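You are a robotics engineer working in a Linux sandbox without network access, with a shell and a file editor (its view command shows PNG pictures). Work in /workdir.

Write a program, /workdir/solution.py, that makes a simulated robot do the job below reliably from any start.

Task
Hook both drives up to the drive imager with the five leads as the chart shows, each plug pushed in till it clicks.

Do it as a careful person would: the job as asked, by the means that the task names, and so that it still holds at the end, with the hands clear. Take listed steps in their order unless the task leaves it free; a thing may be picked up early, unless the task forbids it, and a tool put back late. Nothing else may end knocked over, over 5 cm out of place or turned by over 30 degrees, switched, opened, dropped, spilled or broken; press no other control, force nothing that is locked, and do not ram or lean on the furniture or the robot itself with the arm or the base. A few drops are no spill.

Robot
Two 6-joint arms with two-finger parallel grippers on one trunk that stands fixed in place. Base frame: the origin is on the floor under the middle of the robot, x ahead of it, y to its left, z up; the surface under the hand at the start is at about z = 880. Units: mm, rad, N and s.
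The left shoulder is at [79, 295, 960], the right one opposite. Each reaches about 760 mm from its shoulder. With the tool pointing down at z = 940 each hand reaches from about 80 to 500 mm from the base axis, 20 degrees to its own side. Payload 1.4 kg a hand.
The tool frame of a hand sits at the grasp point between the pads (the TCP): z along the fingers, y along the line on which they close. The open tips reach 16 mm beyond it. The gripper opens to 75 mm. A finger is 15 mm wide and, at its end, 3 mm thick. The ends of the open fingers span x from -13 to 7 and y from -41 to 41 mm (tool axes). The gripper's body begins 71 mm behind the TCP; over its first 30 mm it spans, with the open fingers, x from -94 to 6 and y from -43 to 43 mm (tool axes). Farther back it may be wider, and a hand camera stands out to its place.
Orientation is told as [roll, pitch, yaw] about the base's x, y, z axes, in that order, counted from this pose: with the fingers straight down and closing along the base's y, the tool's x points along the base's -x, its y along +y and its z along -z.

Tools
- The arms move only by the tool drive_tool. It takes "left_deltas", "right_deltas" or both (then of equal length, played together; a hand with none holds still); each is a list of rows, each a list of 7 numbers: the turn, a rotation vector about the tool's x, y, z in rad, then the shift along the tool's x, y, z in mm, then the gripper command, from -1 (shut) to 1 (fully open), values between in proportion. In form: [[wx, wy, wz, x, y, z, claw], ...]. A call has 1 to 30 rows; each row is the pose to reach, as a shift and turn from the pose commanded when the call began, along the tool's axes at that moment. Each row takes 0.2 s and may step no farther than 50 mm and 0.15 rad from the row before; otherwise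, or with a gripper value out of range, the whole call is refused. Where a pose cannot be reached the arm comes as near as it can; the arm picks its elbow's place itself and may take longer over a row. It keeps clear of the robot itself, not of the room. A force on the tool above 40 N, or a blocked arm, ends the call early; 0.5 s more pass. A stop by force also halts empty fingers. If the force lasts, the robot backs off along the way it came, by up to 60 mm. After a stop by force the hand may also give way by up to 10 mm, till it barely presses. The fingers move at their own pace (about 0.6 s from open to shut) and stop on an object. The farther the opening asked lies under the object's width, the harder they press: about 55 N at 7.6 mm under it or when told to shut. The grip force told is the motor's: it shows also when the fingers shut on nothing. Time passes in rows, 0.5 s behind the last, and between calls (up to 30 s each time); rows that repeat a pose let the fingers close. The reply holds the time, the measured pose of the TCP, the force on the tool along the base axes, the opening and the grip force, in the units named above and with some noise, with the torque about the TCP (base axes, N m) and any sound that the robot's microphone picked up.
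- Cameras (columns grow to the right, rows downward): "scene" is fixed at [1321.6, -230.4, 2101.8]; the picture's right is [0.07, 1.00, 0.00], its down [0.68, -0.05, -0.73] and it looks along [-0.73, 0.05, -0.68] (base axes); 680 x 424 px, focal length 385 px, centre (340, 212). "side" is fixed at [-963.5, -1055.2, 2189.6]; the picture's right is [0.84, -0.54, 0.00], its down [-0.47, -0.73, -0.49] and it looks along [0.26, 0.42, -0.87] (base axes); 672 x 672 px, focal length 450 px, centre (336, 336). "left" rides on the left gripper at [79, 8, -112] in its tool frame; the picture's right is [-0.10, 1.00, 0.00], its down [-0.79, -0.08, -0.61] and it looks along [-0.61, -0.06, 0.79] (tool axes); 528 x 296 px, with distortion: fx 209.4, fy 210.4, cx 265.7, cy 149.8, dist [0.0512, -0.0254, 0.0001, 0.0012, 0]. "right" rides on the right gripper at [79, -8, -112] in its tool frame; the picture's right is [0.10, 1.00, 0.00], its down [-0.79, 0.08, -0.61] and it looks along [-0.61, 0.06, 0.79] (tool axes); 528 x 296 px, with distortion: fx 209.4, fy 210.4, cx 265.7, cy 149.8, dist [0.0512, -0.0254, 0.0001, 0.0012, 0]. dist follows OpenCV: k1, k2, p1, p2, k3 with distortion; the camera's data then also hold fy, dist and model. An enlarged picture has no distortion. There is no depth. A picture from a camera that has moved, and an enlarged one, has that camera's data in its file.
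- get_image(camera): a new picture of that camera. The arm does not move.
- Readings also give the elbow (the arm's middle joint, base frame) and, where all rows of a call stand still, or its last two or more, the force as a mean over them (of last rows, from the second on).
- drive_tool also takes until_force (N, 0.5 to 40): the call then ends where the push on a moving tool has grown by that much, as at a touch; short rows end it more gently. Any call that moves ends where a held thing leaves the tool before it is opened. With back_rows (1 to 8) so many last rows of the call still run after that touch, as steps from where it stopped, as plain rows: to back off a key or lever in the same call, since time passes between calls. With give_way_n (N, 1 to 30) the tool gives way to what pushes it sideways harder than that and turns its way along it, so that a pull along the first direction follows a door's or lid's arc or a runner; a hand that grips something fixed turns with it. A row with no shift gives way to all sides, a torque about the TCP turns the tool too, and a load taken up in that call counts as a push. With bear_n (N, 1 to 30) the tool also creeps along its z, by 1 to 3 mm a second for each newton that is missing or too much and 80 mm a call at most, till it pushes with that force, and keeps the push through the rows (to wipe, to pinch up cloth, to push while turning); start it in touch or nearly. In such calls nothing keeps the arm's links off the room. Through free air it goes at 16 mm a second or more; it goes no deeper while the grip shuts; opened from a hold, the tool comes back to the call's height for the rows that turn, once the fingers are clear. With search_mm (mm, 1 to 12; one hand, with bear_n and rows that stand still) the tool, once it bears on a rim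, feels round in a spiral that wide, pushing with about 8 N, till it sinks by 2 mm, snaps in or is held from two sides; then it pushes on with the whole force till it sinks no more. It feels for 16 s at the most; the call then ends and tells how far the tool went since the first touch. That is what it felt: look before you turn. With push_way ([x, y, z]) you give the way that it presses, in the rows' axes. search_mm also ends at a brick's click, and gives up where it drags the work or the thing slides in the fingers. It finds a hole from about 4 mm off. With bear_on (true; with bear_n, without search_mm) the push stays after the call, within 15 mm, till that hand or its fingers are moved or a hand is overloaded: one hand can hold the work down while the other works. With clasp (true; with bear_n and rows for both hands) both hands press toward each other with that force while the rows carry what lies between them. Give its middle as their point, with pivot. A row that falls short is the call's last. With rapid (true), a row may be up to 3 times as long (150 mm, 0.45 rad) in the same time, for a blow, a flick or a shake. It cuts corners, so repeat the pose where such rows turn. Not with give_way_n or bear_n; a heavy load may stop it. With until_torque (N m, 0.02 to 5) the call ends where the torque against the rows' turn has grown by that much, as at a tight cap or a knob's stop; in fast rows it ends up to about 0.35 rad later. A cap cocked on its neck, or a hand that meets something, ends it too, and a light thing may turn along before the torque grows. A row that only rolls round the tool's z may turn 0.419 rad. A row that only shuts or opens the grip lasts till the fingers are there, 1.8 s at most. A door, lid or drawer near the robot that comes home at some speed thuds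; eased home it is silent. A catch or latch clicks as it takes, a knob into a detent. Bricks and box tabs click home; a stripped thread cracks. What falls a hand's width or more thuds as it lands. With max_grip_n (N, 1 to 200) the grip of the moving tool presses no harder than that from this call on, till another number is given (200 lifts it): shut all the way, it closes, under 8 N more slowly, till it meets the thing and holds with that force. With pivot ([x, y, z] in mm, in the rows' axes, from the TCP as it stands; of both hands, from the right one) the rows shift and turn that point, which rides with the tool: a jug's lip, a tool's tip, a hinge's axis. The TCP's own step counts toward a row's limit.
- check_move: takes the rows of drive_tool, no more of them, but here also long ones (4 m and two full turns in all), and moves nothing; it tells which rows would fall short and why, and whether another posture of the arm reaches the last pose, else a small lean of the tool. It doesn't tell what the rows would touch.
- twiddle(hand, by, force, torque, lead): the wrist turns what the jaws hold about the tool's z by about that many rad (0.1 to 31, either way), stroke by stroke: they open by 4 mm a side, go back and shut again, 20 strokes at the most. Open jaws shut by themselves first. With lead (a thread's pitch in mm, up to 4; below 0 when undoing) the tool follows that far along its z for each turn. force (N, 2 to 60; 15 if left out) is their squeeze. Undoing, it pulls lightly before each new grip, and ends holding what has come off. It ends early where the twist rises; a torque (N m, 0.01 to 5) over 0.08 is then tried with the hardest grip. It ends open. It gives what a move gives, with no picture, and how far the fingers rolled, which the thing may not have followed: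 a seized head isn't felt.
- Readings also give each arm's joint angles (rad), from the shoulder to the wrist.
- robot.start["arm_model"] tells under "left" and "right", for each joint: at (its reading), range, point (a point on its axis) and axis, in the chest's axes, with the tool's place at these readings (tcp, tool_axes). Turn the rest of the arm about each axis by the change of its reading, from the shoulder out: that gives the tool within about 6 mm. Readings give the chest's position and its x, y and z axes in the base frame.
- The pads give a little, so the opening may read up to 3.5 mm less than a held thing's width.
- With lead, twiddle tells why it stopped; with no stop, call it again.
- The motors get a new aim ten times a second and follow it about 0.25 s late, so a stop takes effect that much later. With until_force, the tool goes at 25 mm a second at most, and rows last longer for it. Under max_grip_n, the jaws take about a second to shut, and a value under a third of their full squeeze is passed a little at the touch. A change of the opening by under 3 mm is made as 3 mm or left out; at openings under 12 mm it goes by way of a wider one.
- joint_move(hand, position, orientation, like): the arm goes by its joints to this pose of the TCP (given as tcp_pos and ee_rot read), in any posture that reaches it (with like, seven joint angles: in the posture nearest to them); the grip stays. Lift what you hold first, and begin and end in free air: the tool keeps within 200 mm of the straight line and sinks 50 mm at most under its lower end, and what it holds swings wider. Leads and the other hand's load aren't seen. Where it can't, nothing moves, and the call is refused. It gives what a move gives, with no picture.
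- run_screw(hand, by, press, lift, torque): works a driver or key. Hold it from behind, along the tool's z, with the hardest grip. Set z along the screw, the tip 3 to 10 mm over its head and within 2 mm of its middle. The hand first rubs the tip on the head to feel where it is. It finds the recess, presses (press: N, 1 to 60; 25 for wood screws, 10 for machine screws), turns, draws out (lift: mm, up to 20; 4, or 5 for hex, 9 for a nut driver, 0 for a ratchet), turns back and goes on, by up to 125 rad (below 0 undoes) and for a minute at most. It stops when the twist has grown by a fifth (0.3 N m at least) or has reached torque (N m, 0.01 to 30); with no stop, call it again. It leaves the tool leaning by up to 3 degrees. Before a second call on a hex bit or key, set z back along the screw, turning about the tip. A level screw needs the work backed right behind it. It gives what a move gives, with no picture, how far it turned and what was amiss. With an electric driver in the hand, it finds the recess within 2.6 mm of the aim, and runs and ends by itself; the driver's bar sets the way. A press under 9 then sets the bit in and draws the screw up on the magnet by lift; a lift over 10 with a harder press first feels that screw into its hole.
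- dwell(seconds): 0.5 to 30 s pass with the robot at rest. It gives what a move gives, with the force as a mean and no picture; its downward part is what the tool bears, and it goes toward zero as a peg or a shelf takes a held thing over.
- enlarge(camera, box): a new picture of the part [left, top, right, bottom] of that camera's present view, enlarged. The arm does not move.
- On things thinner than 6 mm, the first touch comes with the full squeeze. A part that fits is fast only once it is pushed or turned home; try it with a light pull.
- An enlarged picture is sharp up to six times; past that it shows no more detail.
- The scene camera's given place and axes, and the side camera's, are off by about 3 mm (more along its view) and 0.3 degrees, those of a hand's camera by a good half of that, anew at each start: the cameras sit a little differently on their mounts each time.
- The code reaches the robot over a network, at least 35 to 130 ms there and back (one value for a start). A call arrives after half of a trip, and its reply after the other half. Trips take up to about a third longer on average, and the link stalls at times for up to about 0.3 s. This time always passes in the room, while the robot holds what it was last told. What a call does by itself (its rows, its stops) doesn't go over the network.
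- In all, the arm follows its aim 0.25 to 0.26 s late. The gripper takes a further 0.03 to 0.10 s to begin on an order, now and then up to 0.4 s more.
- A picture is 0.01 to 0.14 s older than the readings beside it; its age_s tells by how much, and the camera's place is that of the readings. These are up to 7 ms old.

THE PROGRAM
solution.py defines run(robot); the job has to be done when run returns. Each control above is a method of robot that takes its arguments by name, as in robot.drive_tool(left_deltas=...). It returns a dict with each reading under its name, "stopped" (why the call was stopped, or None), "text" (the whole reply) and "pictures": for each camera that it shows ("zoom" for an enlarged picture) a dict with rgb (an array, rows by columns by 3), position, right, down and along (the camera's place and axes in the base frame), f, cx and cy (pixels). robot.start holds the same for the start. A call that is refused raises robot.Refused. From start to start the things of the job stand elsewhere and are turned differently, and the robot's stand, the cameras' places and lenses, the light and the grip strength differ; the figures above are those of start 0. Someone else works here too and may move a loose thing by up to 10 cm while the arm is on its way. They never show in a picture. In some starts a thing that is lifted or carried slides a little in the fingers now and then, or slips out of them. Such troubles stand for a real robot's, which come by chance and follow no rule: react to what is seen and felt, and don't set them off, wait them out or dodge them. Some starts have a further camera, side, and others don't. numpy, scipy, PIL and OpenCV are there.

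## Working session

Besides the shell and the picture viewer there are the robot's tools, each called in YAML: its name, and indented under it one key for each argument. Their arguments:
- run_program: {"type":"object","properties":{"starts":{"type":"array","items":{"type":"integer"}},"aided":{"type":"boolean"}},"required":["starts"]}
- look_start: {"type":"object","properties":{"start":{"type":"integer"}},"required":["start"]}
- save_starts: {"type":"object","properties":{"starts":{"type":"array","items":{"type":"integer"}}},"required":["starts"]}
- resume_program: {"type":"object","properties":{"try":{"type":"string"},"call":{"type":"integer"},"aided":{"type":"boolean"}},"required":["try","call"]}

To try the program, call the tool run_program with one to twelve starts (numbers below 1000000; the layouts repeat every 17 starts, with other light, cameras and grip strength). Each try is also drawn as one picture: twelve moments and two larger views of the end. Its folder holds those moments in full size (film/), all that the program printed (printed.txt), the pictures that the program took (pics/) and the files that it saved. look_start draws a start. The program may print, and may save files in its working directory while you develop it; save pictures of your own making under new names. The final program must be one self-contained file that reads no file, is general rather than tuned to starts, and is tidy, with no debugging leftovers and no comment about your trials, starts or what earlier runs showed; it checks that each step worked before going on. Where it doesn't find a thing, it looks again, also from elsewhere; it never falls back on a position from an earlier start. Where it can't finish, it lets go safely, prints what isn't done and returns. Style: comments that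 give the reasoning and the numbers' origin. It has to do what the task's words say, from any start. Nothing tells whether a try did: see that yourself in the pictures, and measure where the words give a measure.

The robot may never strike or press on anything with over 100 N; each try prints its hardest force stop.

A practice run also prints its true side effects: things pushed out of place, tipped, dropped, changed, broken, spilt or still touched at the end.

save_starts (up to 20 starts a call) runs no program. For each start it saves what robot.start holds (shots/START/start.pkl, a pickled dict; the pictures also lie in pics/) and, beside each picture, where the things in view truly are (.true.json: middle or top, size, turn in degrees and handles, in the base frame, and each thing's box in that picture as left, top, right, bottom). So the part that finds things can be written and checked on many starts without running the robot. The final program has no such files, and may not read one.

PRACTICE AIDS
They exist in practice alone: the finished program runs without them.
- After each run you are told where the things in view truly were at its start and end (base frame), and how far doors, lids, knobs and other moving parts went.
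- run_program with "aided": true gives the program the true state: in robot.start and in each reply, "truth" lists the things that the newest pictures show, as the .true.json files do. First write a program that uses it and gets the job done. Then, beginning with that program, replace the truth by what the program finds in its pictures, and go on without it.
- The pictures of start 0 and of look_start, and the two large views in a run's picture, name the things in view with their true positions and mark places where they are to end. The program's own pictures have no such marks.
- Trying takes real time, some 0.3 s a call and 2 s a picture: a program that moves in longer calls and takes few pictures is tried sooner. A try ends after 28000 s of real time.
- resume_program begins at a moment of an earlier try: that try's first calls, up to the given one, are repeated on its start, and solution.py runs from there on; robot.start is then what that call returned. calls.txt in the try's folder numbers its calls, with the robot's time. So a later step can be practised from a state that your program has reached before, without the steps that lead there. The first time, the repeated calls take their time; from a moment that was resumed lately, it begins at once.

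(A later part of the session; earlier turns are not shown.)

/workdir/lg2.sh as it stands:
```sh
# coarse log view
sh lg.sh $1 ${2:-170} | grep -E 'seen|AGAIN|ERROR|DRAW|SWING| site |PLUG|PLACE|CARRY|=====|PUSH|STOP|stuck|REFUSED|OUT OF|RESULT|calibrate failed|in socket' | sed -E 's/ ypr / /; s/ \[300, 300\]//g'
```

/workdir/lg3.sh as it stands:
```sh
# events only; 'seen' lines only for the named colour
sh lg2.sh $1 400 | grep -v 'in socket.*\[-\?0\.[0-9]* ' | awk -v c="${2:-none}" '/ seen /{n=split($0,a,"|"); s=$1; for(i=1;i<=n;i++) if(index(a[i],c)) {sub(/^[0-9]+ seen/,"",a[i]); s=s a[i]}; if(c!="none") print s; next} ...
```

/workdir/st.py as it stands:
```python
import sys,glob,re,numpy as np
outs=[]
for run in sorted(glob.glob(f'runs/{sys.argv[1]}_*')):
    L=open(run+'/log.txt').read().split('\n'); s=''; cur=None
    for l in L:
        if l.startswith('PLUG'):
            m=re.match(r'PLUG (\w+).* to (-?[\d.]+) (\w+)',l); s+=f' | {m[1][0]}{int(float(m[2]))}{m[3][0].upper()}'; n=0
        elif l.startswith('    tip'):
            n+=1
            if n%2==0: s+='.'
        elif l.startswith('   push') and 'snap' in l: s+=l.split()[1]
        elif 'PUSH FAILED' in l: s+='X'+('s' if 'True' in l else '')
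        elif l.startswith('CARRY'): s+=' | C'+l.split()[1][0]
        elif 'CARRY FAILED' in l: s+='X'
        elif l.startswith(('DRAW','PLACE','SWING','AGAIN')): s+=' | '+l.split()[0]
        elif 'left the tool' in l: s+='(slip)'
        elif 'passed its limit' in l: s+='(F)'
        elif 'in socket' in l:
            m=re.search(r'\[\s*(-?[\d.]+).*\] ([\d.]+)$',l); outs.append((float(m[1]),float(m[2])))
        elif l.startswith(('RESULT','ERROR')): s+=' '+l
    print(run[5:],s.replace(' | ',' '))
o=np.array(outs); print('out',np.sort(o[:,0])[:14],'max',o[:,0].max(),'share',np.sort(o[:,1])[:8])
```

run_program:
  starts: [311,328,313,316,307,309,330,333,306,308,310,312]

```text
start 311: the program ran to its end; ended at 899 s after 693 calls; force stops 1, the hardest at 44 N; side effects: none; picture: runs/071_start311/film.png
truly, at the start (base frame, mm): red data lead middle [304.0, -79.0, 743.0]; red data plug middle [400.0, -95.0, 745.0], turned -115.0 degrees; red data plug middle [375.0, -141.0, 745.0], turned -115.0 degrees; yellow power lead middle [401.0, 318.0, 743.0]; yellow power plug middle [475.0, 380.0, 745.0], turned -67.0 degrees; yellow power plug middle [497.0, 329.0, 745.0], turned -67.0 degrees; green serial lead middle [312.0, -8.0, 768.0]; green serial plug middle [392.0, 18.0, 746.0], turned -42.0 degrees; green serial plug middle [404.0, -30.0, 749.0], turned -15.0 degrees; yellow power lead middle [630.0, -330.0, 743.0]; yellow power plug middle [674.0, -238.0, 745.0], turned -70.0 degrees; yellow power plug middle [693.0, -291.0, 745.0], turned -70.0 degrees; blue data lead middle [336.0, 96.0, 743.0]; blue data plug middle [432.0, 105.0, 745.0], turned -101.0 degrees; blue data plug middle [421.0, 50.0, 745.0], turned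 -101.0 degrees
truly, at the end (base frame, mm): red data lead middle [383.0, 90.0, 758.0]; red data plug middle [466.0, 174.0, 776.0], turned -88.0 degrees; red data plug middle [466.0, 8.0, 776.0], turned -91.0 degrees; yellow power lead middle [382.0, 134.0, 759.0]; yellow power plug middle [465.0, 214.0, 776.0], turned -91.0 degrees; yellow power plug middle [466.0, 55.0, 776.0], turned -91.0 degrees; green serial lead middle [383.0, 54.0, 757.0]; green serial plug middle [466.0, 141.0, 775.0], turned -89.0 degrees; green serial plug middle [465.0, -32.0, 776.0], turned -90.0 degrees; yellow power lead middle [388.0, -173.0, 759.0]; yellow power plug middle [466.0, -80.0, 776.0], turned -89.0 degrees; yellow power plug middle [465.0, -220.0, 776.0], turned -90.0 degrees; blue data lead middle [378.0, -195.0, 761.0]; blue data plug middle [466.0, -127.0, 776.0], turned -90.0 degrees; blue data plug middle [466.0, -264.0, 775.0], turned -90.0 degrees; plug-in power module middle [320.0, 523.0, 763.0], turned -90.0 degrees
All ten plugs are home.

start 328: the program ran to its end; ended at 878 s after 680 calls; force stops 2, the hardest at 50 N; side effects: none; picture: runs/071_start328/film.png
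truly, at the start (base frame, mm): red data lead middle [304.0, -79.0, 743.0]; red data plug middle [400.0, -95.0, 745.0], turned -115.0 degrees; red data plug middle [375.0, -141.0, 745.0], turned -115.0 degrees; yellow power lead middle [401.0, 318.0, 743.0]; yellow power plug middle [475.0, 380.0, 745.0], turned -67.0 degrees; yellow power plug middle [497.0, 329.0, 745.0], turned -67.0 degrees; green serial lead middle [312.0, -8.0, 768.0]; green serial plug middle [392.0, 18.0, 746.0], turned -42.0 degrees; green serial plug middle [404.0, -30.0, 749.0], turned -15.0 degrees; yellow power lead middle [630.0, -330.0, 743.0]; yellow power plug middle [674.0, -238.0, 745.0], turned -70.0 degrees; yellow power plug middle [693.0, -291.0, 745.0], turned -70.0 degrees; blue data lead middle [336.0, 96.0, 743.0]; blue data plug middle [432.0, 105.0, 745.0], turned -101.0 degrees; blue data plug middle [421.0, 50.0, 745.0], turned -101.0 degrees; plug-in power module middle [320.0, 523.0, 763.0], turned -90.0 degrees
truly, at the end (base frame, mm): red data lead middle [382.0, 92.0, 758.0]; red data plug middle [466.0, 175.0, 776.0], turned -90.0 degrees; red data plug middle [466.0, 8.0, 776.0], turned -91.0 degrees; yellow power lead middle [381.0, 134.0, 758.0]; yellow power plug middle [465.0, 214.0, 776.0], turned -90.0 degrees; yellow power plug middle [466.0, 55.0, 776.0], turned -91.0 degrees; green serial lead middle [384.0, 54.0, 757.0]; green serial plug middle [466.0, 142.0, 776.0], turned -89.0 degrees; green serial plug middle [466.0, -32.0, 775.0], turned -89.0 degrees; yellow power lead middle [388.0, -174.0, 759.0]; yellow power plug middle [466.0, -80.0, 776.0], turned -89.0 degrees; yellow power plug middle [466.0, -220.0, 776.0], turned -90.0 degrees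; blue data lead middle [379.0, -194.0, 758.0]; blue data plug middle [466.0, -127.0, 776.0], turned -89.0 degrees; blue data plug middle [466.0, -264.0, 776.0], turned -90.0 degrees; plug-in power module middle [320.0, 523.0, 763.0], turned -90.0 degrees
All ten plugs are home.

start 313: the program ran to its end; ended at 611 s after 465 calls; force stops 0; side effects: none; picture: runs/071_start313/film.png
truly, at the start (base frame, mm): red data lead middle [341.0, -48.0, 743.0]; red data plug middle [436.0, -64.0, 745.0], turned -116.0 degrees; red data plug middle [411.0, -115.0, 745.0], turned -116.0 degrees; yellow power lead middle [478.0, 474.0, 743.0]; yellow power plug middle [570.0, 446.0, 745.0], turned -124.0 degrees; yellow power plug middle [539.0, 399.0, 745.0], turned -124.0 degrees; green serial lead middle [316.0, 60.0, 743.0]; green serial plug middle [411.0, 41.0, 745.0], turned -118.0 degrees; green serial plug middle [385.0, -9.0, 745.0], turned -118.0 degrees; yellow power lead middle [598.0, -301.0, 743.0]; yellow power plug middle [694.0, -274.0, 745.0], turned -99.0 degrees; yellow power plug middle [685.0, -330.0, 745.0], turned -99.0 degrees; blue data lead middle [341.0, 158.0, 743.0]; blue data plug middle [437.0, 146.0, 745.0], turned -114.0 degrees; blue data plug middle [414.0, 94.0, 745.0], turned -114.0 degrees
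truly, at the end (base frame, mm): red data lead middle [382.0, 142.0, 760.0]; red data plug middle [466.0, 225.0, 775.0], turned -90.0 degrees; red data plug middle [466.0, 58.0, 776.0], turned -91.0 degrees; yellow power lead middle [380.0, 185.0, 766.0]; yellow power plug middle [466.0, 264.0, 776.0], turned -90.0 degrees; yellow power plug middle [466.0, 105.0, 776.0], turned -90.0 degrees; green serial lead middle [383.0, 105.0, 759.0]; green serial plug middle [466.0, 192.0, 776.0], turned -90.0 degrees; green serial plug middle [466.0, 18.0, 776.0], turned -90.0 degrees; yellow power lead middle [379.0, -93.0, 761.0]; yellow power plug middle [466.0, -170.0, 776.0], turned 90.0 degrees; yellow power plug middle [465.0, -31.0, 775.0], turned 91.0 degrees; blue data lead middle [378.0, -145.0, 761.0]; blue data plug middle [466.0, -77.0, 776.0], turned -90.0 degrees; blue data plug middle [466.0, -214.0, 775.0], turned -90.0 degrees; plug-in power module middle [320.0, 574.0, 763.0], turned -90.0 degrees
All ten plugs are home.

start 316: the program ran to its end; ended at 699 s after 510 calls; force stops 0; side effects: none; picture: runs/071_start316/film.png
truly, at the start (base frame, mm): red data lead middle [313.0, -162.0, 743.0]; red data plug middle [401.0, -122.0, 745.0], turned -82.0 degrees; red data plug middle [409.0, -177.0, 745.0], turned -82.0 degrees; yellow power lead middle [457.0, 339.0, 743.0]; yellow power plug middle [552.0, 354.0, 745.0], turned -98.0 degrees; yellow power plug middle [545.0, 299.0, 745.0], turned -98.0 degrees; green serial lead middle [344.0, -50.0, 743.0]; green serial plug middle [433.0, -14.0, 745.0], turned -84.0 degrees; green serial plug middle [438.0, -69.0, 745.0], turned -84.0 degrees; yellow power lead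 middle [650.0, -325.0, 743.0]; yellow power plug middle [747.0, -295.0, 745.0], turned -118.0 degrees; yellow power plug middle [721.0, -345.0, 745.0], turned -118.0 degrees; blue data lead middle [381.0, 152.0, 743.0]; blue data plug middle [478.0, 147.0, 745.0], turned -110.0 degrees; blue data plug middle [459.0, 94.0, 745.0], turned -110.0 degrees; plug-in power module middle [370.0, 523.0, 763.0], turned -90.0 degrees
truly, at the end (base frame, mm): red data lead middle [433.0, 92.0, 758.0]; red data plug middle [516.0, 175.0, 776.0], turned -89.0 degrees; red data plug middle [516.0, 8.0, 776.0], turned -90.0 degrees; yellow power lead middle [430.0, 134.0, 765.0]; yellow power plug middle [516.0, 214.0, 776.0], turned -90.0 degrees; yellow power plug middle [516.0, 55.0, 776.0], turned -90.0 degrees; green serial lead middle [434.0, 55.0, 758.0]; green serial plug middle [516.0, 142.0, 776.0], turned -90.0 degrees; green serial plug middle [516.0, -32.0, 776.0], turned -90.0 degrees; yellow power lead middle [440.0, -125.0, 761.0]; yellow power plug middle [516.0, -220.0, 776.0], turned 90.0 degrees; yellow power plug middle [516.0, -80.0, 776.0], turned 90.0 degrees; blue data lead middle [429.0, -193.0, 758.0]; blue data plug middle [516.0, -127.0, 776.0], turned -89.0 degrees; blue data plug middle [516.0, -264.0, 776.0], turned -90.0 degrees; plug-in power module middle [370.0, 523.0, 763.0], turned -90.0 degrees
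All ten plugs are home.

start 307: the program ran to its end; ended at 725 s after 519 calls; force stops 0; side effects: none; picture: runs/071_start307/film.png
truly, at the start (base frame, mm): red data lead middle [283.0, -25.0, 743.0]; red data plug middle [379.0, -31.0, 745.0], turned -110.0 degrees; red data plug middle [359.0, -84.0, 745.0], turned -110.0 degrees; yellow power lead middle [358.0, 404.0, 743.0]; yellow power plug middle [449.0, 370.0, 745.0], turned -127.0 degrees; yellow power plug middle [415.0, 325.0, 745.0], turned -127.0 degrees; green serial lead middle [287.0, 68.0, 743.0]; green serial plug middle [379.0, 98.0, 745.0], turned -88.0 degrees; green serial plug middle [380.0, 42.0, 745.0], turned -88.0 degrees; yellow power lead middle [463.0, -304.0, 743.0]; yellow power plug middle [556.0, -278.0, 745.0], turned -91.0 degrees; yellow power plug middle [555.0, -334.0, 745.0], turned -91.0 degrees; blue data lead middle [286.0, 173.0, 743.0]; blue data plug middle [379.0, 197.0, 745.0], turned -92.0 degrees; blue data plug middle [377.0, 141.0, 745.0], turned -92.0 degrees
truly, at the end (base frame, mm): red data lead middle [382.0, 194.0, 764.0]; red data plug middle [466.0, 108.0, 776.0], turned 89.0 degrees; red data plug middle [466.0, 275.0, 776.0], turned 90.0 degrees; yellow power lead middle [380.0, 234.0, 763.0]; yellow power plug middle [466.0, 314.0, 776.0], turned -90.0 degrees; yellow power plug middle [466.0, 155.0, 776.0], turned -90.0 degrees; green serial lead middle [383.0, 154.0, 759.0]; green serial plug middle [465.0, 242.0, 776.0], turned -89.0 degrees; green serial plug middle [466.0, 68.0, 776.0], turned -90.0 degrees; yellow power lead middle [379.0, -51.0, 761.0]; yellow power plug middle [466.0, 20.0, 776.0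], turned -90.0 degrees; yellow power plug middle [466.0, -120.0, 776.0], turned -90.0 degrees; blue data lead middle [378.0, -95.0, 762.0]; blue data plug middle [466.0, -27.0, 776.0], turned -90.0 degrees; blue data plug middle [466.0, -164.0, 776.0], turned -90.0 degrees; laser printer plug middle [630.0, -482.0, 1000.0], turned 0.0 degrees
All ten plugs are home.

start 309: the program ran to its end; ended at 768 s after 558 calls; force stops 1, the hardest at 40 N; side effects: none; picture: runs/071_start309/film.png
truly, at the start (base frame, mm): red data lead middle [364.0, -42.0, 743.0]; red data plug middle [460.0, -49.0, 745.0], turned -111.0 degrees; red data plug middle [439.0, -102.0, 745.0], turned -111.0 degrees; yellow power lead middle [639.0, 427.0, 743.0]; yellow power plug middle [735.0, 420.0, 745.0], turned -110.0 degrees; yellow power plug middle [716.0, 368.0, 745.0], turned -110.0 degrees; green serial lead middle [358.0, 73.0, 744.0]; green serial plug middle [455.0, 75.0, 746.0], turned -106.0 degrees; green serial plug middle [438.0, 21.0, 745.0], turned -105.0 degrees; yellow power lead middle [676.0, -359.0, 742.0]; yellow power plug middle [736.0, -283.0, 745.0], turned -55.0 degrees; yellow power plug middle [768.0, -329.0, 745.0], turned -55.0 degrees; blue data lead middle [388.0, 104.0, 743.0]; blue data plug middle [447.0, 178.0, 745.0], turned -60.0 degrees; blue data plug middle [484.0, 132.0, 745.0], turned -57.0 degrees; laser printer cord middle [634.0, -566.0, 937.0]
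truly, at the end (base frame, mm): red data lead middle [433.0, 191.0, 758.0]; red data plug middle [516.0, 275.0, 776.0], turned -90.0 degrees; red data plug middle [516.0, 108.0, 776.0], turned -91.0 degrees; yellow power lead middle [431.0, 234.0, 759.0]; yellow power plug middle [516.0, 314.0, 776.0], turned -90.0 degrees; yellow power plug middle [516.0, 155.0, 775.0], turned -90.0 degrees; green serial lead middle [434.0, 155.0, 758.0]; green serial plug middle [516.0, 242.0, 776.0], turned -90.0 degrees; green serial plug middle [516.0, 68.0, 776.0], turned -90.0 degrees; yellow power lead middle [446.0, -55.0, 765.0]; yellow power plug middle [516.0, -120.0, 776.0], turned -90.0 degrees; yellow power plug middle [516.0, 20.0, 776.0], turned -90.0 degrees; blue data lead middle [429.0, -94.0, 758.0]; blue data plug middle [516.0, -27.0, 776.0], turned -89.0 degrees; blue data plug middle [516.0, -164.0, 776.0], turned -91.0 degrees
All ten plugs are home.

start 330: the program ran to its end; ended at 664 s after 473 calls; force stops 0; side effects: none; picture: runs/071_start330/film.png
truly, at the start (base frame, mm): red data lead middle [341.0, -49.0, 743.0]; red data plug middle [436.0, -64.0, 745.0], turned -116.0 degrees; red data plug middle [411.0, -115.0, 745.0], turned -116.0 degrees; yellow power lead middle [478.0, 474.0, 743.0]; yellow power plug middle [570.0, 445.0, 745.0], turned -124.0 degrees; yellow power plug middle [539.0, 399.0, 745.0], turned -124.0 degrees; green serial lead middle [316.0, 59.0, 743.0]; green serial plug middle [411.0, 41.0, 745.0], turned -118.0 degrees; green serial plug middle [385.0, -9.0, 745.0], turned -118.0 degrees; yellow power lead middle [598.0, -301.0, 743.0]; yellow power plug middle [694.0, -275.0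, 745.0], turned -99.0 degrees; yellow power plug middle [685.0, -330.0, 745.0], turned -99.0 degrees; blue data lead middle [341.0, 158.0, 743.0]; blue data plug middle [437.0, 146.0, 745.0], turned -114.0 degrees; blue data plug middle [414.0, 94.0, 745.0], turned -114.0 degrees; laser printer plug middle [630.0, -533.0, 1000.0], turned 0.0 degrees
truly, at the end (base frame, mm): red data lead middle [382.0, 142.0, 761.0]; red data plug middle [466.0, 225.0, 776.0], turned -90.0 degrees; red data plug middle [466.0, 58.0, 776.0], turned -91.0 degrees; yellow power lead middle [380.0, 184.0, 764.0]; yellow power plug middle [466.0, 264.0, 776.0], turned -90.0 degrees; yellow power plug middle [466.0, 105.0, 776.0], turned -90.0 degrees; green serial lead middle [383.0, 105.0, 760.0]; green serial plug middle [466.0, 192.0, 775.0], turned -90.0 degrees; green serial plug middle [466.0, 18.0, 776.0], turned -91.0 degrees; yellow power lead middle [379.0, -93.0, 762.0]; yellow power plug middle [466.0, -170.0, 776.0], turned 90.0 degrees; yellow power plug middle [466.0, -30.0, 776.0], turned 90.0 degrees; blue data lead middle [377.0, -144.0, 762.0]; blue data plug middle [466.0, -77.0, 776.0], turned -90.0 degrees; blue data plug middle [466.0, -214.0, 776.0], turned -91.0 degrees; plug-in power module middle [320.0, 573.0, 763.0], turned -90.0 degrees
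All ten plugs are home.

start 333: the program ran to its end; ended at 671 s after 509 calls; force stops 1, the hardest at 40 N; side effects: none; picture: runs/071_start333/film.png
truly, at the start (base frame, mm): red data lead middle [313.0, -162.0, 743.0]; red data plug middle [401.0, -122.0, 745.0], turned -82.0 degrees; red data plug middle [409.0, -177.0, 745.0], turned -82.0 degrees; yellow power lead middle [457.0, 339.0, 743.0]; yellow power plug middle [552.0, 354.0, 745.0], turned -98.0 degrees; yellow power plug middle [545.0, 299.0, 745.0], turned -98.0 degrees; green serial lead middle [344.0, -50.0, 743.0]; green serial plug middle [433.0, -14.0, 745.0], turned -84.0 degrees; green serial plug middle [438.0, -69.0, 745.0], turned -84.0 degrees; yellow power lead middle [650.0, -325.0, 743.0]; yellow power plug middle [747.0, -295.0, 745.0], turned -118.0 degrees; yellow power plug middle [721.0, -345.0, 745.0], turned -118.0 degrees; blue data lead middle [381.0, 152.0, 743.0]; blue data plug middle [478.0, 147.0, 745.0], turned -110.0 degrees; blue data plug middle [459.0, 94.0, 745.0], turned -110.0 degrees; plug-in power module middle [370.0, 523.0, 763.0], turned -90.0 degrees
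truly, at the end (base frame, mm): red data lead middle [430.0, 92.0, 766.0]; red data plug middle [516.0, 175.0, 776.0], turned -89.0 degrees; red data plug middle [515.0, 8.0, 775.0], turned -91.0 degrees; yellow power lead middle [429.0, 135.0, 765.0]; yellow power plug middle [516.0, 214.0, 776.0], turned -90.0 degrees; yellow power plug middle [515.0, 55.0, 775.0], turned -92.0 degrees; green serial lead middle [434.0, 53.0, 755.0]; green serial plug middle [516.0, 142.0, 775.0], turned -90.0 degrees; green serial plug middle [516.0, -32.0, 775.0], turned -90.0 degrees; yellow power lead middle [439.0, -126.0, 761.0]; yellow power plug middle [516.0, -220.0, 776.0], turned 90.0 degrees; yellow power plug middle [516.0, -80.0, 775.0], turned 90.0 degrees; blue data lead middle [428.0, -194.0, 762.0]; blue data plug middle [516.0, -127.0, 776.0], turned -90.0 degrees; blue data plug middle [516.0, -264.0, 776.0], turned -90.0 degrees; plug-in power module middle [370.0, 523.0, 763.0], turned -90.0 degrees
All ten plugs are home.

start 306: the program ran to its end; ended at 826 s after 585 calls; force stops 0; side effects: none; picture: runs/071_start306/film.png
truly, at the start (base frame, mm): red data lead middle [343.0, -98.0, 743.0]; red data plug middle [401.0, -21.0, 745.0], turned -54.0 degrees; red data plug middle [434.0, -66.0, 745.0], turned -54.0 degrees; yellow power lead middle [353.0, 335.0, 743.0]; yellow power plug middle [445.0, 365.0, 745.0], turned -89.0 degrees; yellow power plug middle [446.0, 309.0, 745.0], turned -89.0 degrees; green serial lead middle [287.0, 84.0, 743.0]; green serial plug middle [383.0, 95.0, 745.0], turned -100.0 degrees; green serial plug middle [373.0, 40.0, 745.0], turned -100.0 degrees; yellow power lead middle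 [618.0, -260.0, 743.0]; yellow power plug middle [686.0, -191.0, 745.0], turned -61.0 degrees; yellow power plug middle [713.0, -240.0, 745.0], turned -61.0 degrees; blue data lead middle [309.0, 179.0, 743.0]; blue data plug middle [401.0, 209.0, 745.0], turned -89.0 degrees; blue data plug middle [402.0, 153.0, 745.0], turned -89.0 degrees
truly, at the end (base frame, mm): red data lead middle [383.0, 190.0, 758.0]; red data plug middle [466.0, 275.0, 776.0], turned -89.0 degrees; red data plug middle [466.0, 108.0, 776.0], turned -91.0 degrees; yellow power lead middle [382.0, 234.0, 759.0]; yellow power plug middle [466.0, 314.0, 776.0], turned -90.0 degrees; yellow power plug middle [466.0, 155.0, 776.0], turned -91.0 degrees; green serial lead middle [384.0, 155.0, 758.0]; green serial plug middle [466.0, 242.0, 776.0], turned -90.0 degrees; green serial plug middle [466.0, 68.0, 776.0], turned -90.0 degrees; yellow power lead middle [379.0, -51.0, 758.0]; yellow power plug middle [466.0, 20.0, 776.0], turned -90.0 degrees; yellow power plug middle [466.0, -120.0, 776.0], turned -90.0 degrees; blue data lead middle [378.0, -95.0, 760.0]; blue data plug middle [466.0, -27.0, 776.0], turned -90.0 degrees; blue data plug middle [466.0, -164.0, 776.0], turned -90.0 degrees; laser printer plug middle [630.0, -483.0, 1000.0], turned 0.0 degrees
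All ten plugs are home.

start 308: the program ran to its end; ended at 698 s after 491 calls; force stops 0; side effects: none; picture: runs/071_start308/film.png
truly, at the start (base frame, mm): red data lead middle [400.0, -205.0, 743.0]; red data plug middle [495.0, -220.0, 745.0], turned -116.0 degrees; red data plug middle [471.0, -271.0, 745.0], turned -116.0 degrees; yellow power lead middle [520.0, 244.0, 743.0]; yellow power plug middle [601.0, 297.0, 745.0], turned -74.0 degrees; yellow power plug middle [616.0, 243.0, 745.0], turned -74.0 degrees; green serial lead middle [378.0, -95.0, 743.0]; green serial plug middle [460.0, -44.0, 745.0], turned -75.0 degrees; green serial plug middle [474.0, -99.0, 745.0], turned -75.0 degrees; yellow power lead middle [559.0, -458.0, 743.0]; yellow power plug middle [654.0, -437.0, 745.0], turned -94.0 degrees; yellow power plug middle [650.0, -493.0, 745.0], turned -94.0 degrees; blue data lead middle [358.0, 52.0, 743.0]; blue data plug middle [445.0, 94.0, 745.0], turned -81.0 degrees; blue data plug middle [454.0, 39.0, 745.0], turned -81.0 degrees; plug-in power module middle [370.0, 473.0, 763.0], turned -90.0 degrees
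truly, at the end (base frame, mm): red data lead middle [433.0, 42.0, 759.0]; red data plug middle [516.0, 125.0, 776.0], turned -90.0 degrees; red data plug middle [516.0, -42.0, 776.0], turned -91.0 degrees; yellow power lead middle [432.0, 86.0, 759.0]; yellow power plug middle [516.0, 164.0, 775.0], turned -91.0 degrees; yellow power plug middle [516.0, 5.0, 776.0], turned -90.0 degrees; green serial lead middle [434.0, 5.0, 757.0]; green serial plug middle [516.0, 92.0, 775.0], turned -90.0 degrees; green serial plug middle [516.0, -82.0, 775.0], turned -90.0 degrees; yellow power lead middle [429.0, -201.0, 759.0]; yellow power plug middle [516.0, -130.0, 776.0], turned -90.0 degrees; yellow power plug middle [516.0, -270.0, 775.0], turned -90.0 degrees; blue data lead middle [428.0, -245.0, 760.0]; blue data plug middle [516.0, -177.0, 775.0], turned -90.0 degrees; blue data plug middle [516.0, -314.0, 776.0], turned -90.0 degrees; plug-in power module middle [370.0, 473.0, 763.0], turned -90.0 degrees
All ten plugs are home.

start 310: the program ran to its end; ended at 620 s after 448 calls; force stops 0; side effects: none; picture: runs/071_start310/film.png
truly, at the start (base frame, mm): red data lead middle [333.0, -167.0, 743.0]; red data plug middle [406.0, -105.0, 745.0], turned -66.0 degrees; red data plug middle [428.0, -156.0, 745.0], turned -66.0 degrees; yellow power lead middle [430.0, 407.0, 743.0]; yellow power plug middle [527.0, 398.0, 745.0], turned -112.0 degrees; yellow power plug middle [506.0, 346.0, 745.0], turned -112.0 degrees; green serial lead middle [297.0, -6.0, 743.0]; green serial plug middle [368.0, 59.0, 745.0], turned -64.0 degrees; green serial plug middle [393.0, 9.0, 745.0], turned -64.0 degrees; yellow power lead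 middle [353.0, -267.0, 743.0]; yellow power plug middle [434.0, -215.0, 745.0], turned -74.0 degrees; yellow power plug middle [449.0, -268.0, 745.0], turned -74.0 degrees; blue data lead middle [281.0, 162.0, 743.0]; blue data plug middle [378.0, 169.0, 745.0], turned -103.0 degrees; blue data plug middle [366.0, 115.0, 745.0], turned -103.0 degrees; laser printer cord middle [584.0, -616.0, 937.0]
truly, at the end (base frame, mm): red data lead middle [382.0, 141.0, 759.0]; red data plug middle [466.0, 225.0, 776.0], turned -90.0 degrees; red data plug middle [466.0, 58.0, 776.0], turned -91.0 degrees; yellow power lead middle [381.0, 185.0, 759.0]; yellow power plug middle [466.0, 264.0, 776.0], turned -90.0 degrees; yellow power plug middle [466.0, 106.0, 776.0], turned -91.0 degrees; green serial lead middle [384.0, 103.0, 758.0]; green serial plug middle [466.0, 192.0, 776.0], turned -89.0 degrees; green serial plug middle [466.0, 18.0, 776.0], turned -90.0 degrees; yellow power lead middle [379.0, -100.0, 758.0]; yellow power plug middle [466.0, -30.0, 776.0], turned -90.0 degrees; yellow power plug middle [466.0, -170.0, 776.0], turned -90.0 degrees; blue data lead middle [378.0, -145.0, 762.0]; blue data plug middle [466.0, -77.0, 776.0], turned -90.0 degrees; blue data plug middle [466.0, -214.0, 776.0], turned -90.0 degrees; plug-in power module middle [320.0, 574.0, 763.0], turned -90.0 degrees
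All ten plugs are home.

start 312: the program ran to its end; ended at 644 s after 453 calls; force stops 0; side effects: none; picture: runs/071_start312/film.png
truly, at the start (base frame, mm): red data lead middle [331.0, -267.0, 743.0]; red data plug middle [403.0, -203.0, 745.0], turned -65.0 degrees; red data plug middle [427.0, -254.0, 745.0], turned -65.0 degrees; yellow power lead middle [420.0, 253.0, 743.0]; yellow power plug middle [483.0, 327.0, 745.0], turned -57.0 degrees; yellow power plug middle [513.0, 280.0, 745.0], turned -57.0 degrees; green serial lead middle [332.0, -66.0, 743.0]; green serial plug middle [428.0, -74.0, 745.0], turned -112.0 degrees; green serial plug middle [407.0, -126.0, 745.0], turned -112.0 degrees; yellow power lead middle [424.0, -422.0, 743.0]; yellow power plug middle [521.0, -416.0, 745.0], turned -103.0 degrees; yellow power plug middle [508.0, -470.0, 745.0], turned -103.0 degrees; blue data lead middle [337.0, 50.0, 743.0]; blue data plug middle [433.0, 40.0, 745.0], turned -113.0 degrees; blue data plug middle [412.0, -12.0, 745.0], turned -113.0 degrees
truly, at the end (base frame, mm): red data lead middle [383.0, 41.0, 758.0]; red data plug middle [466.0, 125.0, 776.0], turned -89.0 degrees; red data plug middle [466.0, -42.0, 776.0], turned -91.0 degrees; yellow power lead middle [382.0, 84.0, 758.0]; yellow power plug middle [466.0, 164.0, 776.0], turned -90.0 degrees; yellow power plug middle [466.0, 5.0, 776.0], turned -91.0 degrees; green serial lead middle [384.0, 5.0, 758.0]; green serial plug middle [466.0, 92.0, 776.0], turned -90.0 degrees; green serial plug middle [466.0, -82.0, 776.0], turned -91.0 degrees; yellow power lead middle [378.0, -202.0, 758.0]; yellow power plug middle [465.0, -131.0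, 776.0], turned -88.0 degrees; yellow power plug middle [466.0, -270.0, 775.0], turned -90.0 degrees; blue data lead middle [378.0, -245.0, 759.0]; blue data plug middle [466.0, -177.0, 776.0], turned -90.0 degrees; blue data plug middle [466.0, -314.0, 776.0], turned -91.0 degrees; plug-in power module middle [320.0, 473.0, 763.0], turned -90.0 degrees
All ten plugs are home.
```

```bash
cd /workdir; cp -r src src_071; python3 st.py 071; for s in 311 328 309 333; do echo == $s; grep -n -B4 -A4 -i "STOP.*force" runs/071_start$s/printed.txt | cut -c1-190; done
```

```text
071_start306  Cb g177L.26 g3L.26 Cy Cr Cr Cy Cr Cr r43L.26 r210L.18 y90L.26 y249L..26 Cy y-185R.26 y-45R.26 b-92R....18 b-229R.18 RESULT []
071_start307  Cb g177L.18 g3L.26 Cy Cy CrX Cr r43L.18 r210L.26 y90L.26 y249L..32 Cy y-45R.26 y-185R.26 b-92R.26 b-229R..26 RESULT []
071_start308  Cb g3R.32 g177L.26 Cy Cy Cr r43L.26 r210L.18 y90L.26 y249L.38 Cy y-45R.26 y-185R.26 b-92R.26 b-229R..26 RESULT []
071_start309  Cg Cb g3L..26 g177L..26 Cr r43L.18 r210L.(F)26 Cy y90L.32 y249L.32 Cb Cy y-185R.32 y-45R.32 b-92R.26 b-229R.26 RESULT []
071_start310  Cr Cy Cb g3R.26 g177L..26 r43L.18 r210L.26 Cy y90L.32 y249L.26 y-185R.32 y-45R.26 b-92R.18 b-229R.18 RESULT []
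071_start311  Cy Cr Cb Cr g3L........X g3L.(F)Xs Cg g177L.26 g3L..26 r43L.18 r210L.18 y90L.32 y249L..26 Cy y-45R..32 y-185R..32 b-92R.18 b-229R.18 RESULT []
071_start312  Cy Cr Cy Cb g177L.18 g3R..26 r43L.18 r210L.26 y90L..32 y249L.26 y-185R.32 y-45R.32 b-92R.26 b-229R.18 RESULT []
071_start313  Cb Cr g177L.26 g3R.26 r43L.18 r210L.18 Cy y90L.26 y249L.26 Cy y-185R..26 y-45R.32 b-92R...18 b-229R.26 RESULT []
071_start316  Cb g177L.26 g3R.18 Cr Cr r43L.18 r210L.18 Cy y90L.26 y249L.26 Cy Cy y-185R..26 y-45R.26 b-92R.18 b-229R.26 RESULT []
071_start328  Cb Cy Cr g3L........X g3L.....(F)(F)Xs Cg g177L.32 g3L.32 r43L.26 r210L.26 y90L...32 y249L.26 Cy y-45R.32 y-185R.26 b-92R.26 b-229R.32 RESULT []
071_start330  Cb Cr g177L.32 g3R..26 r43L.26 r210L..26 Cy y90L.26 y249L.26 Cy y-185R.26 y-45R.32 b-92R.26 b-229R.18 AGAIN RESULT []
071_start333  Cb g177L.32 g3R..18 Cr r43LX r43L..18 r210L.18 Cy y90L.32 y249L.26 Cy y-185R.32 y-45R..(F)32 b-92R.18 b-229R.18 RESULT []
out [-6.6 -6.5 -5.5 -1.5 -1.4 -1.2 -1.2 -1.1 -1.1 -1.1 -1.1 -1.1 -1.1 -1.1] max 0.8 share [0.06 0.06 0.09 0.1  0.16 0.24 0.73 0.77]
== 311
== 328
== 309
== 333
```

View /workdir/runs/071_start328/film.png

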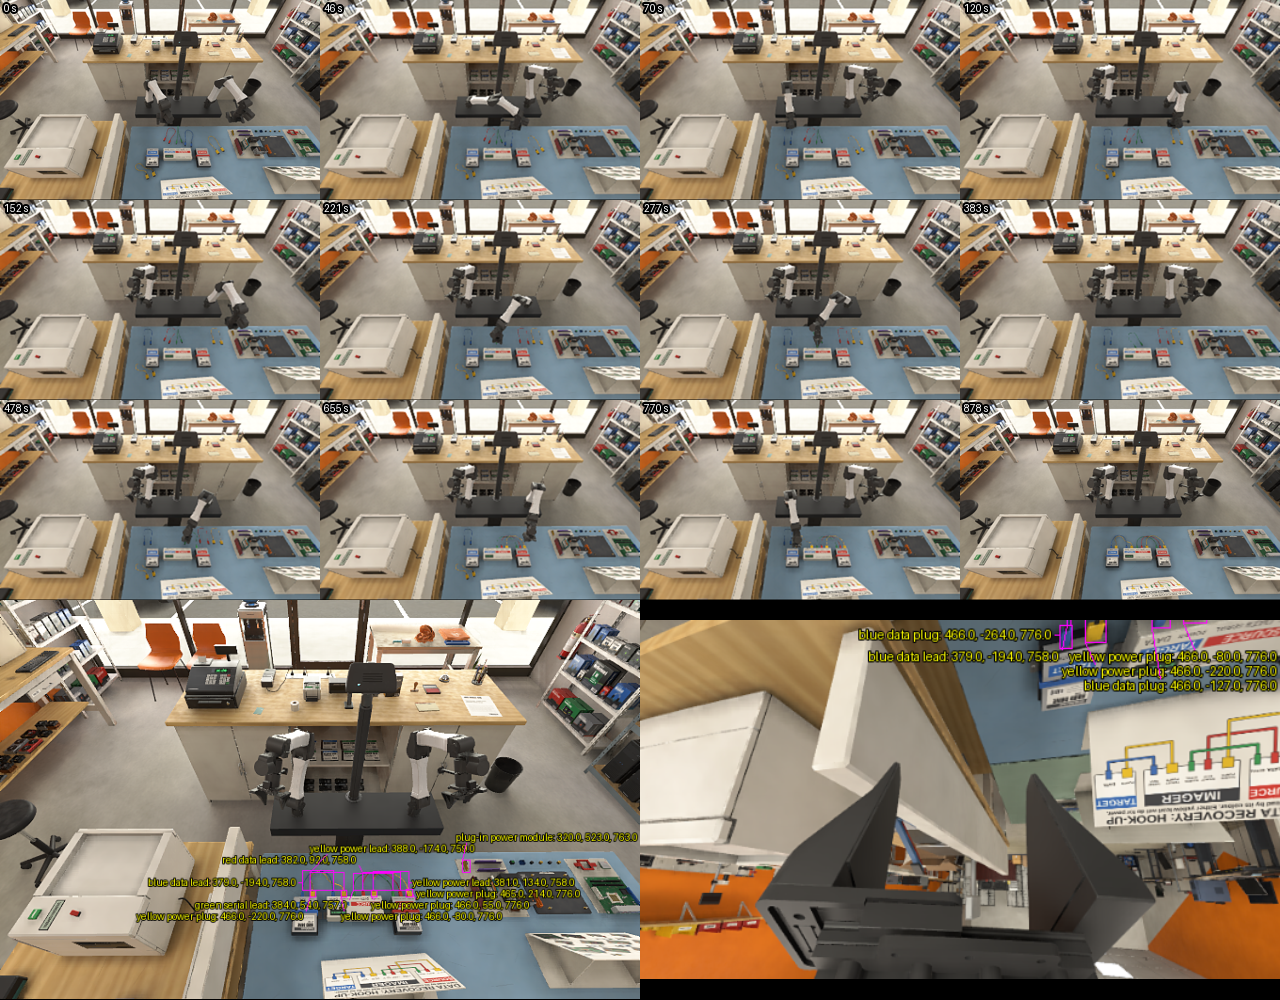

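```bash
cd /workdir; sh lg3.sh runs/071_start328 green 160 | head -120
```

```text
===== ('source serial', 'imager source serial')
20 green (-86,52,11) (-74,6,-14) 
CARRY blue [-52 112] by right at [-200 139] longer 150 to -270 cost 0 24
51 green (-86,52,11) (-75,6,-14) 
 site 264 for red taken by yellow 189
CARRY yellow [8 390] by left at [-131 329] longer 150 to 396 cost 0 74
calibrate failed
79 green (-74,5,-15) (-86,52,10) [24, 132] 
84 green (-74,5,-15) (-86,52,10) [24, 132] 
94 green (-74,5,-14) (-86,53,11) [126, 114] 
CARRY red [-91 -83] by left at [-226 -21] longer 150 to 264 cost 0 39
126 green (-86,52,10) (-75,6,-13) 
PLUG green [-75 6. 11] [-13 12 -5.] to 3 left tilt 0
 PUSH FAILED False
211 green (-75,5,-6) (-79,51,22) [138, 132] 
216 green (-75,5,-6) (-79,51,22) [138, 132] 
226 green (-79,52,23) (-75,5,-5) [126, 120] 
PLUG green [-75 5 10] [-5 17 -3] to 3 left tilt 0
STOP (left hand): the force on the tool passed its limit at 40 N 
STOP (left hand): the force on the tool passed its limit at 50 N 
 stuck 10
 PUSH FAILED True
295 green (-58,48,28) (-21,-4,27) 
CARRY green [-39 21] by left at [-167 -50] longer 150 to 90 cost 0 0
325 green (-72,84,10) (-79,142,6) 
PLUG green [-79 142 5] [6 -0 3.] to 177 left tilt 0
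STOP (left hand): the arm was blocked
352 green (-67,84,-24) [300] 
PLUG green [-68. 84 5] [-24 -0 -4] to 3 left tilt 0
===== ('source data', 'imager source data')
385
PLUG red [-81 227 5] [-5. -1. 1.] to 43 left tilt 0
408
PLUG red [-102. 210 5] [61 -0 1.] to 210 left tilt 0
===== ('source power', 'imager source power')
440
PLUG yellow [-75 356 5] [-6. 0 -2] to 90 left tilt 0
479
PLUG yellow [-98 264 5] [66 3 2] to 249 left tilt 0
===== ('imager target power', 'target power')
508
513
CARRY yellow [206 -227] by right at [116 -341] longer 150 to -114 cost 0 0
calibrate failed
544
PLUG yellow [-78 -62 5] [-24 -0 -2] to -45 right tilt 0
569
PLUG yellow [-72 -150 5] [-82. -2 -1] to -185 right tilt 0
===== ('imager target data', 'target data')
600
PLUG blue [-71 -237 5] [-0 -1. -5] to -92 right tilt 0
624
PLUG blue [-68 -262. 9] [-54. 10 0] to -229 right tilt 0
STOP (right hand): the arm was blocked
RESULT []
```

```bash
cd /workdir; sh lg3.sh runs/071_start311 green 160 | head -90; grep -n -B12 -A12 AGAIN runs/071_start330/printed.txt | cut -c1-160
```

```text
===== ('source serial', 'imager source serial')
20 green (-86,52,10) (-74,5,-14) 
 site 264 for red taken by yellow 189
CARRY yellow [8 390] by left at [-134 333] longer 150 to 396 cost 0 74
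48 green (-86,52,10) (-74,6,-14) 
CARRY red [-90 -81] by left at [-223 -17] longer 150 to 264 cost 0 39
78 green (-86,52,10) (-73,5,-14) 
CARRY blue [-49 110] by right at [-196 143] longer 150 to -270 cost 0 24
109 green (-85,53,10) (-73,5,-14) 
CARRY red [-78 242] by left at [-218 270] longer 150 to 276 cost 0 49
137 green (-74,4,-14) (-86,52,10) [24, 132] 
142 green (-74,4,-14) (-86,52,10) [24, 132] 
152 green (-73,5,-13) (-85,53,10) [126, 114] 
PLUG green [-73 5 10] [-13 17 1] to 3 left tilt 0
 PUSH FAILED False
234 green (-73,9,-5) (-79,54,20) [150, 138] 
239 green (-73,9,-5) (-79,54,20) [150, 138] 
249 green (-81,55,20) (-75,9,-7) [120, 120] 
PLUG green [-75 9 11] [-7 17 -2] to 3 left tilt 0
STOP (left hand): the force on the tool passed its limit at 44 N 
 stuck -5
 PUSH FAILED True
293 green (-74,45,29) (-39,-10,24) 
CARRY green [-57 17] by left at [-188 -50] longer 150 to 90 cost 0 0
323 green (-73,78,11) (-78,130,0) 
PLUG green [-78. 130 5] [-1. 0 5] to 177 left tilt 0
347 green (-68,84,-18) [300] 
PLUG green [-68 84 5] [-18 -0 -2] to 3 left tilt 0
===== ('source data', 'imager source data')
386
PLUG red [-77 273 5] [18 -0 -2] to 43 left tilt 0
408
PLUG red [-97 231 9] [65. 12 0] to 210 left tilt 0
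===== ('source power', 'imager source power')
438
PLUG yellow [-56 373. 5.] [-4 2 -1] to 90 left tilt 0
463
PLUG yellow [-92 270 4] [64 6 2] to 249 left tilt 0
===== ('imager target power', 'target power')
500
505
CARRY yellow [206 -228] by right at [115 -341] longer 150 to -114 cost 0 0
calibrate failed
535
PLUG yellow [-80 -62 5] [-23 -0 -2] to -45 right tilt 0
568
PLUG yellow [-52 -139 4] [-44 0. -2] to -185 right tilt 0
STOP (right hand): the arm was blocked
===== ('imager target data', 'target data')
609
PLUG blue [-77 -230 5] [4 -1 -1] to -92 right tilt 0
632
PLUG blue [-84 -246. 5] [-50 -0 -1] to -229 right tilt 0
RESULT []
```

```bash
cd /workdir; awk '/^126 seen/,/^325 seen/' runs/071_start328/printed.txt | cut -c1-170 | head -130
```

```text
(no output)
```

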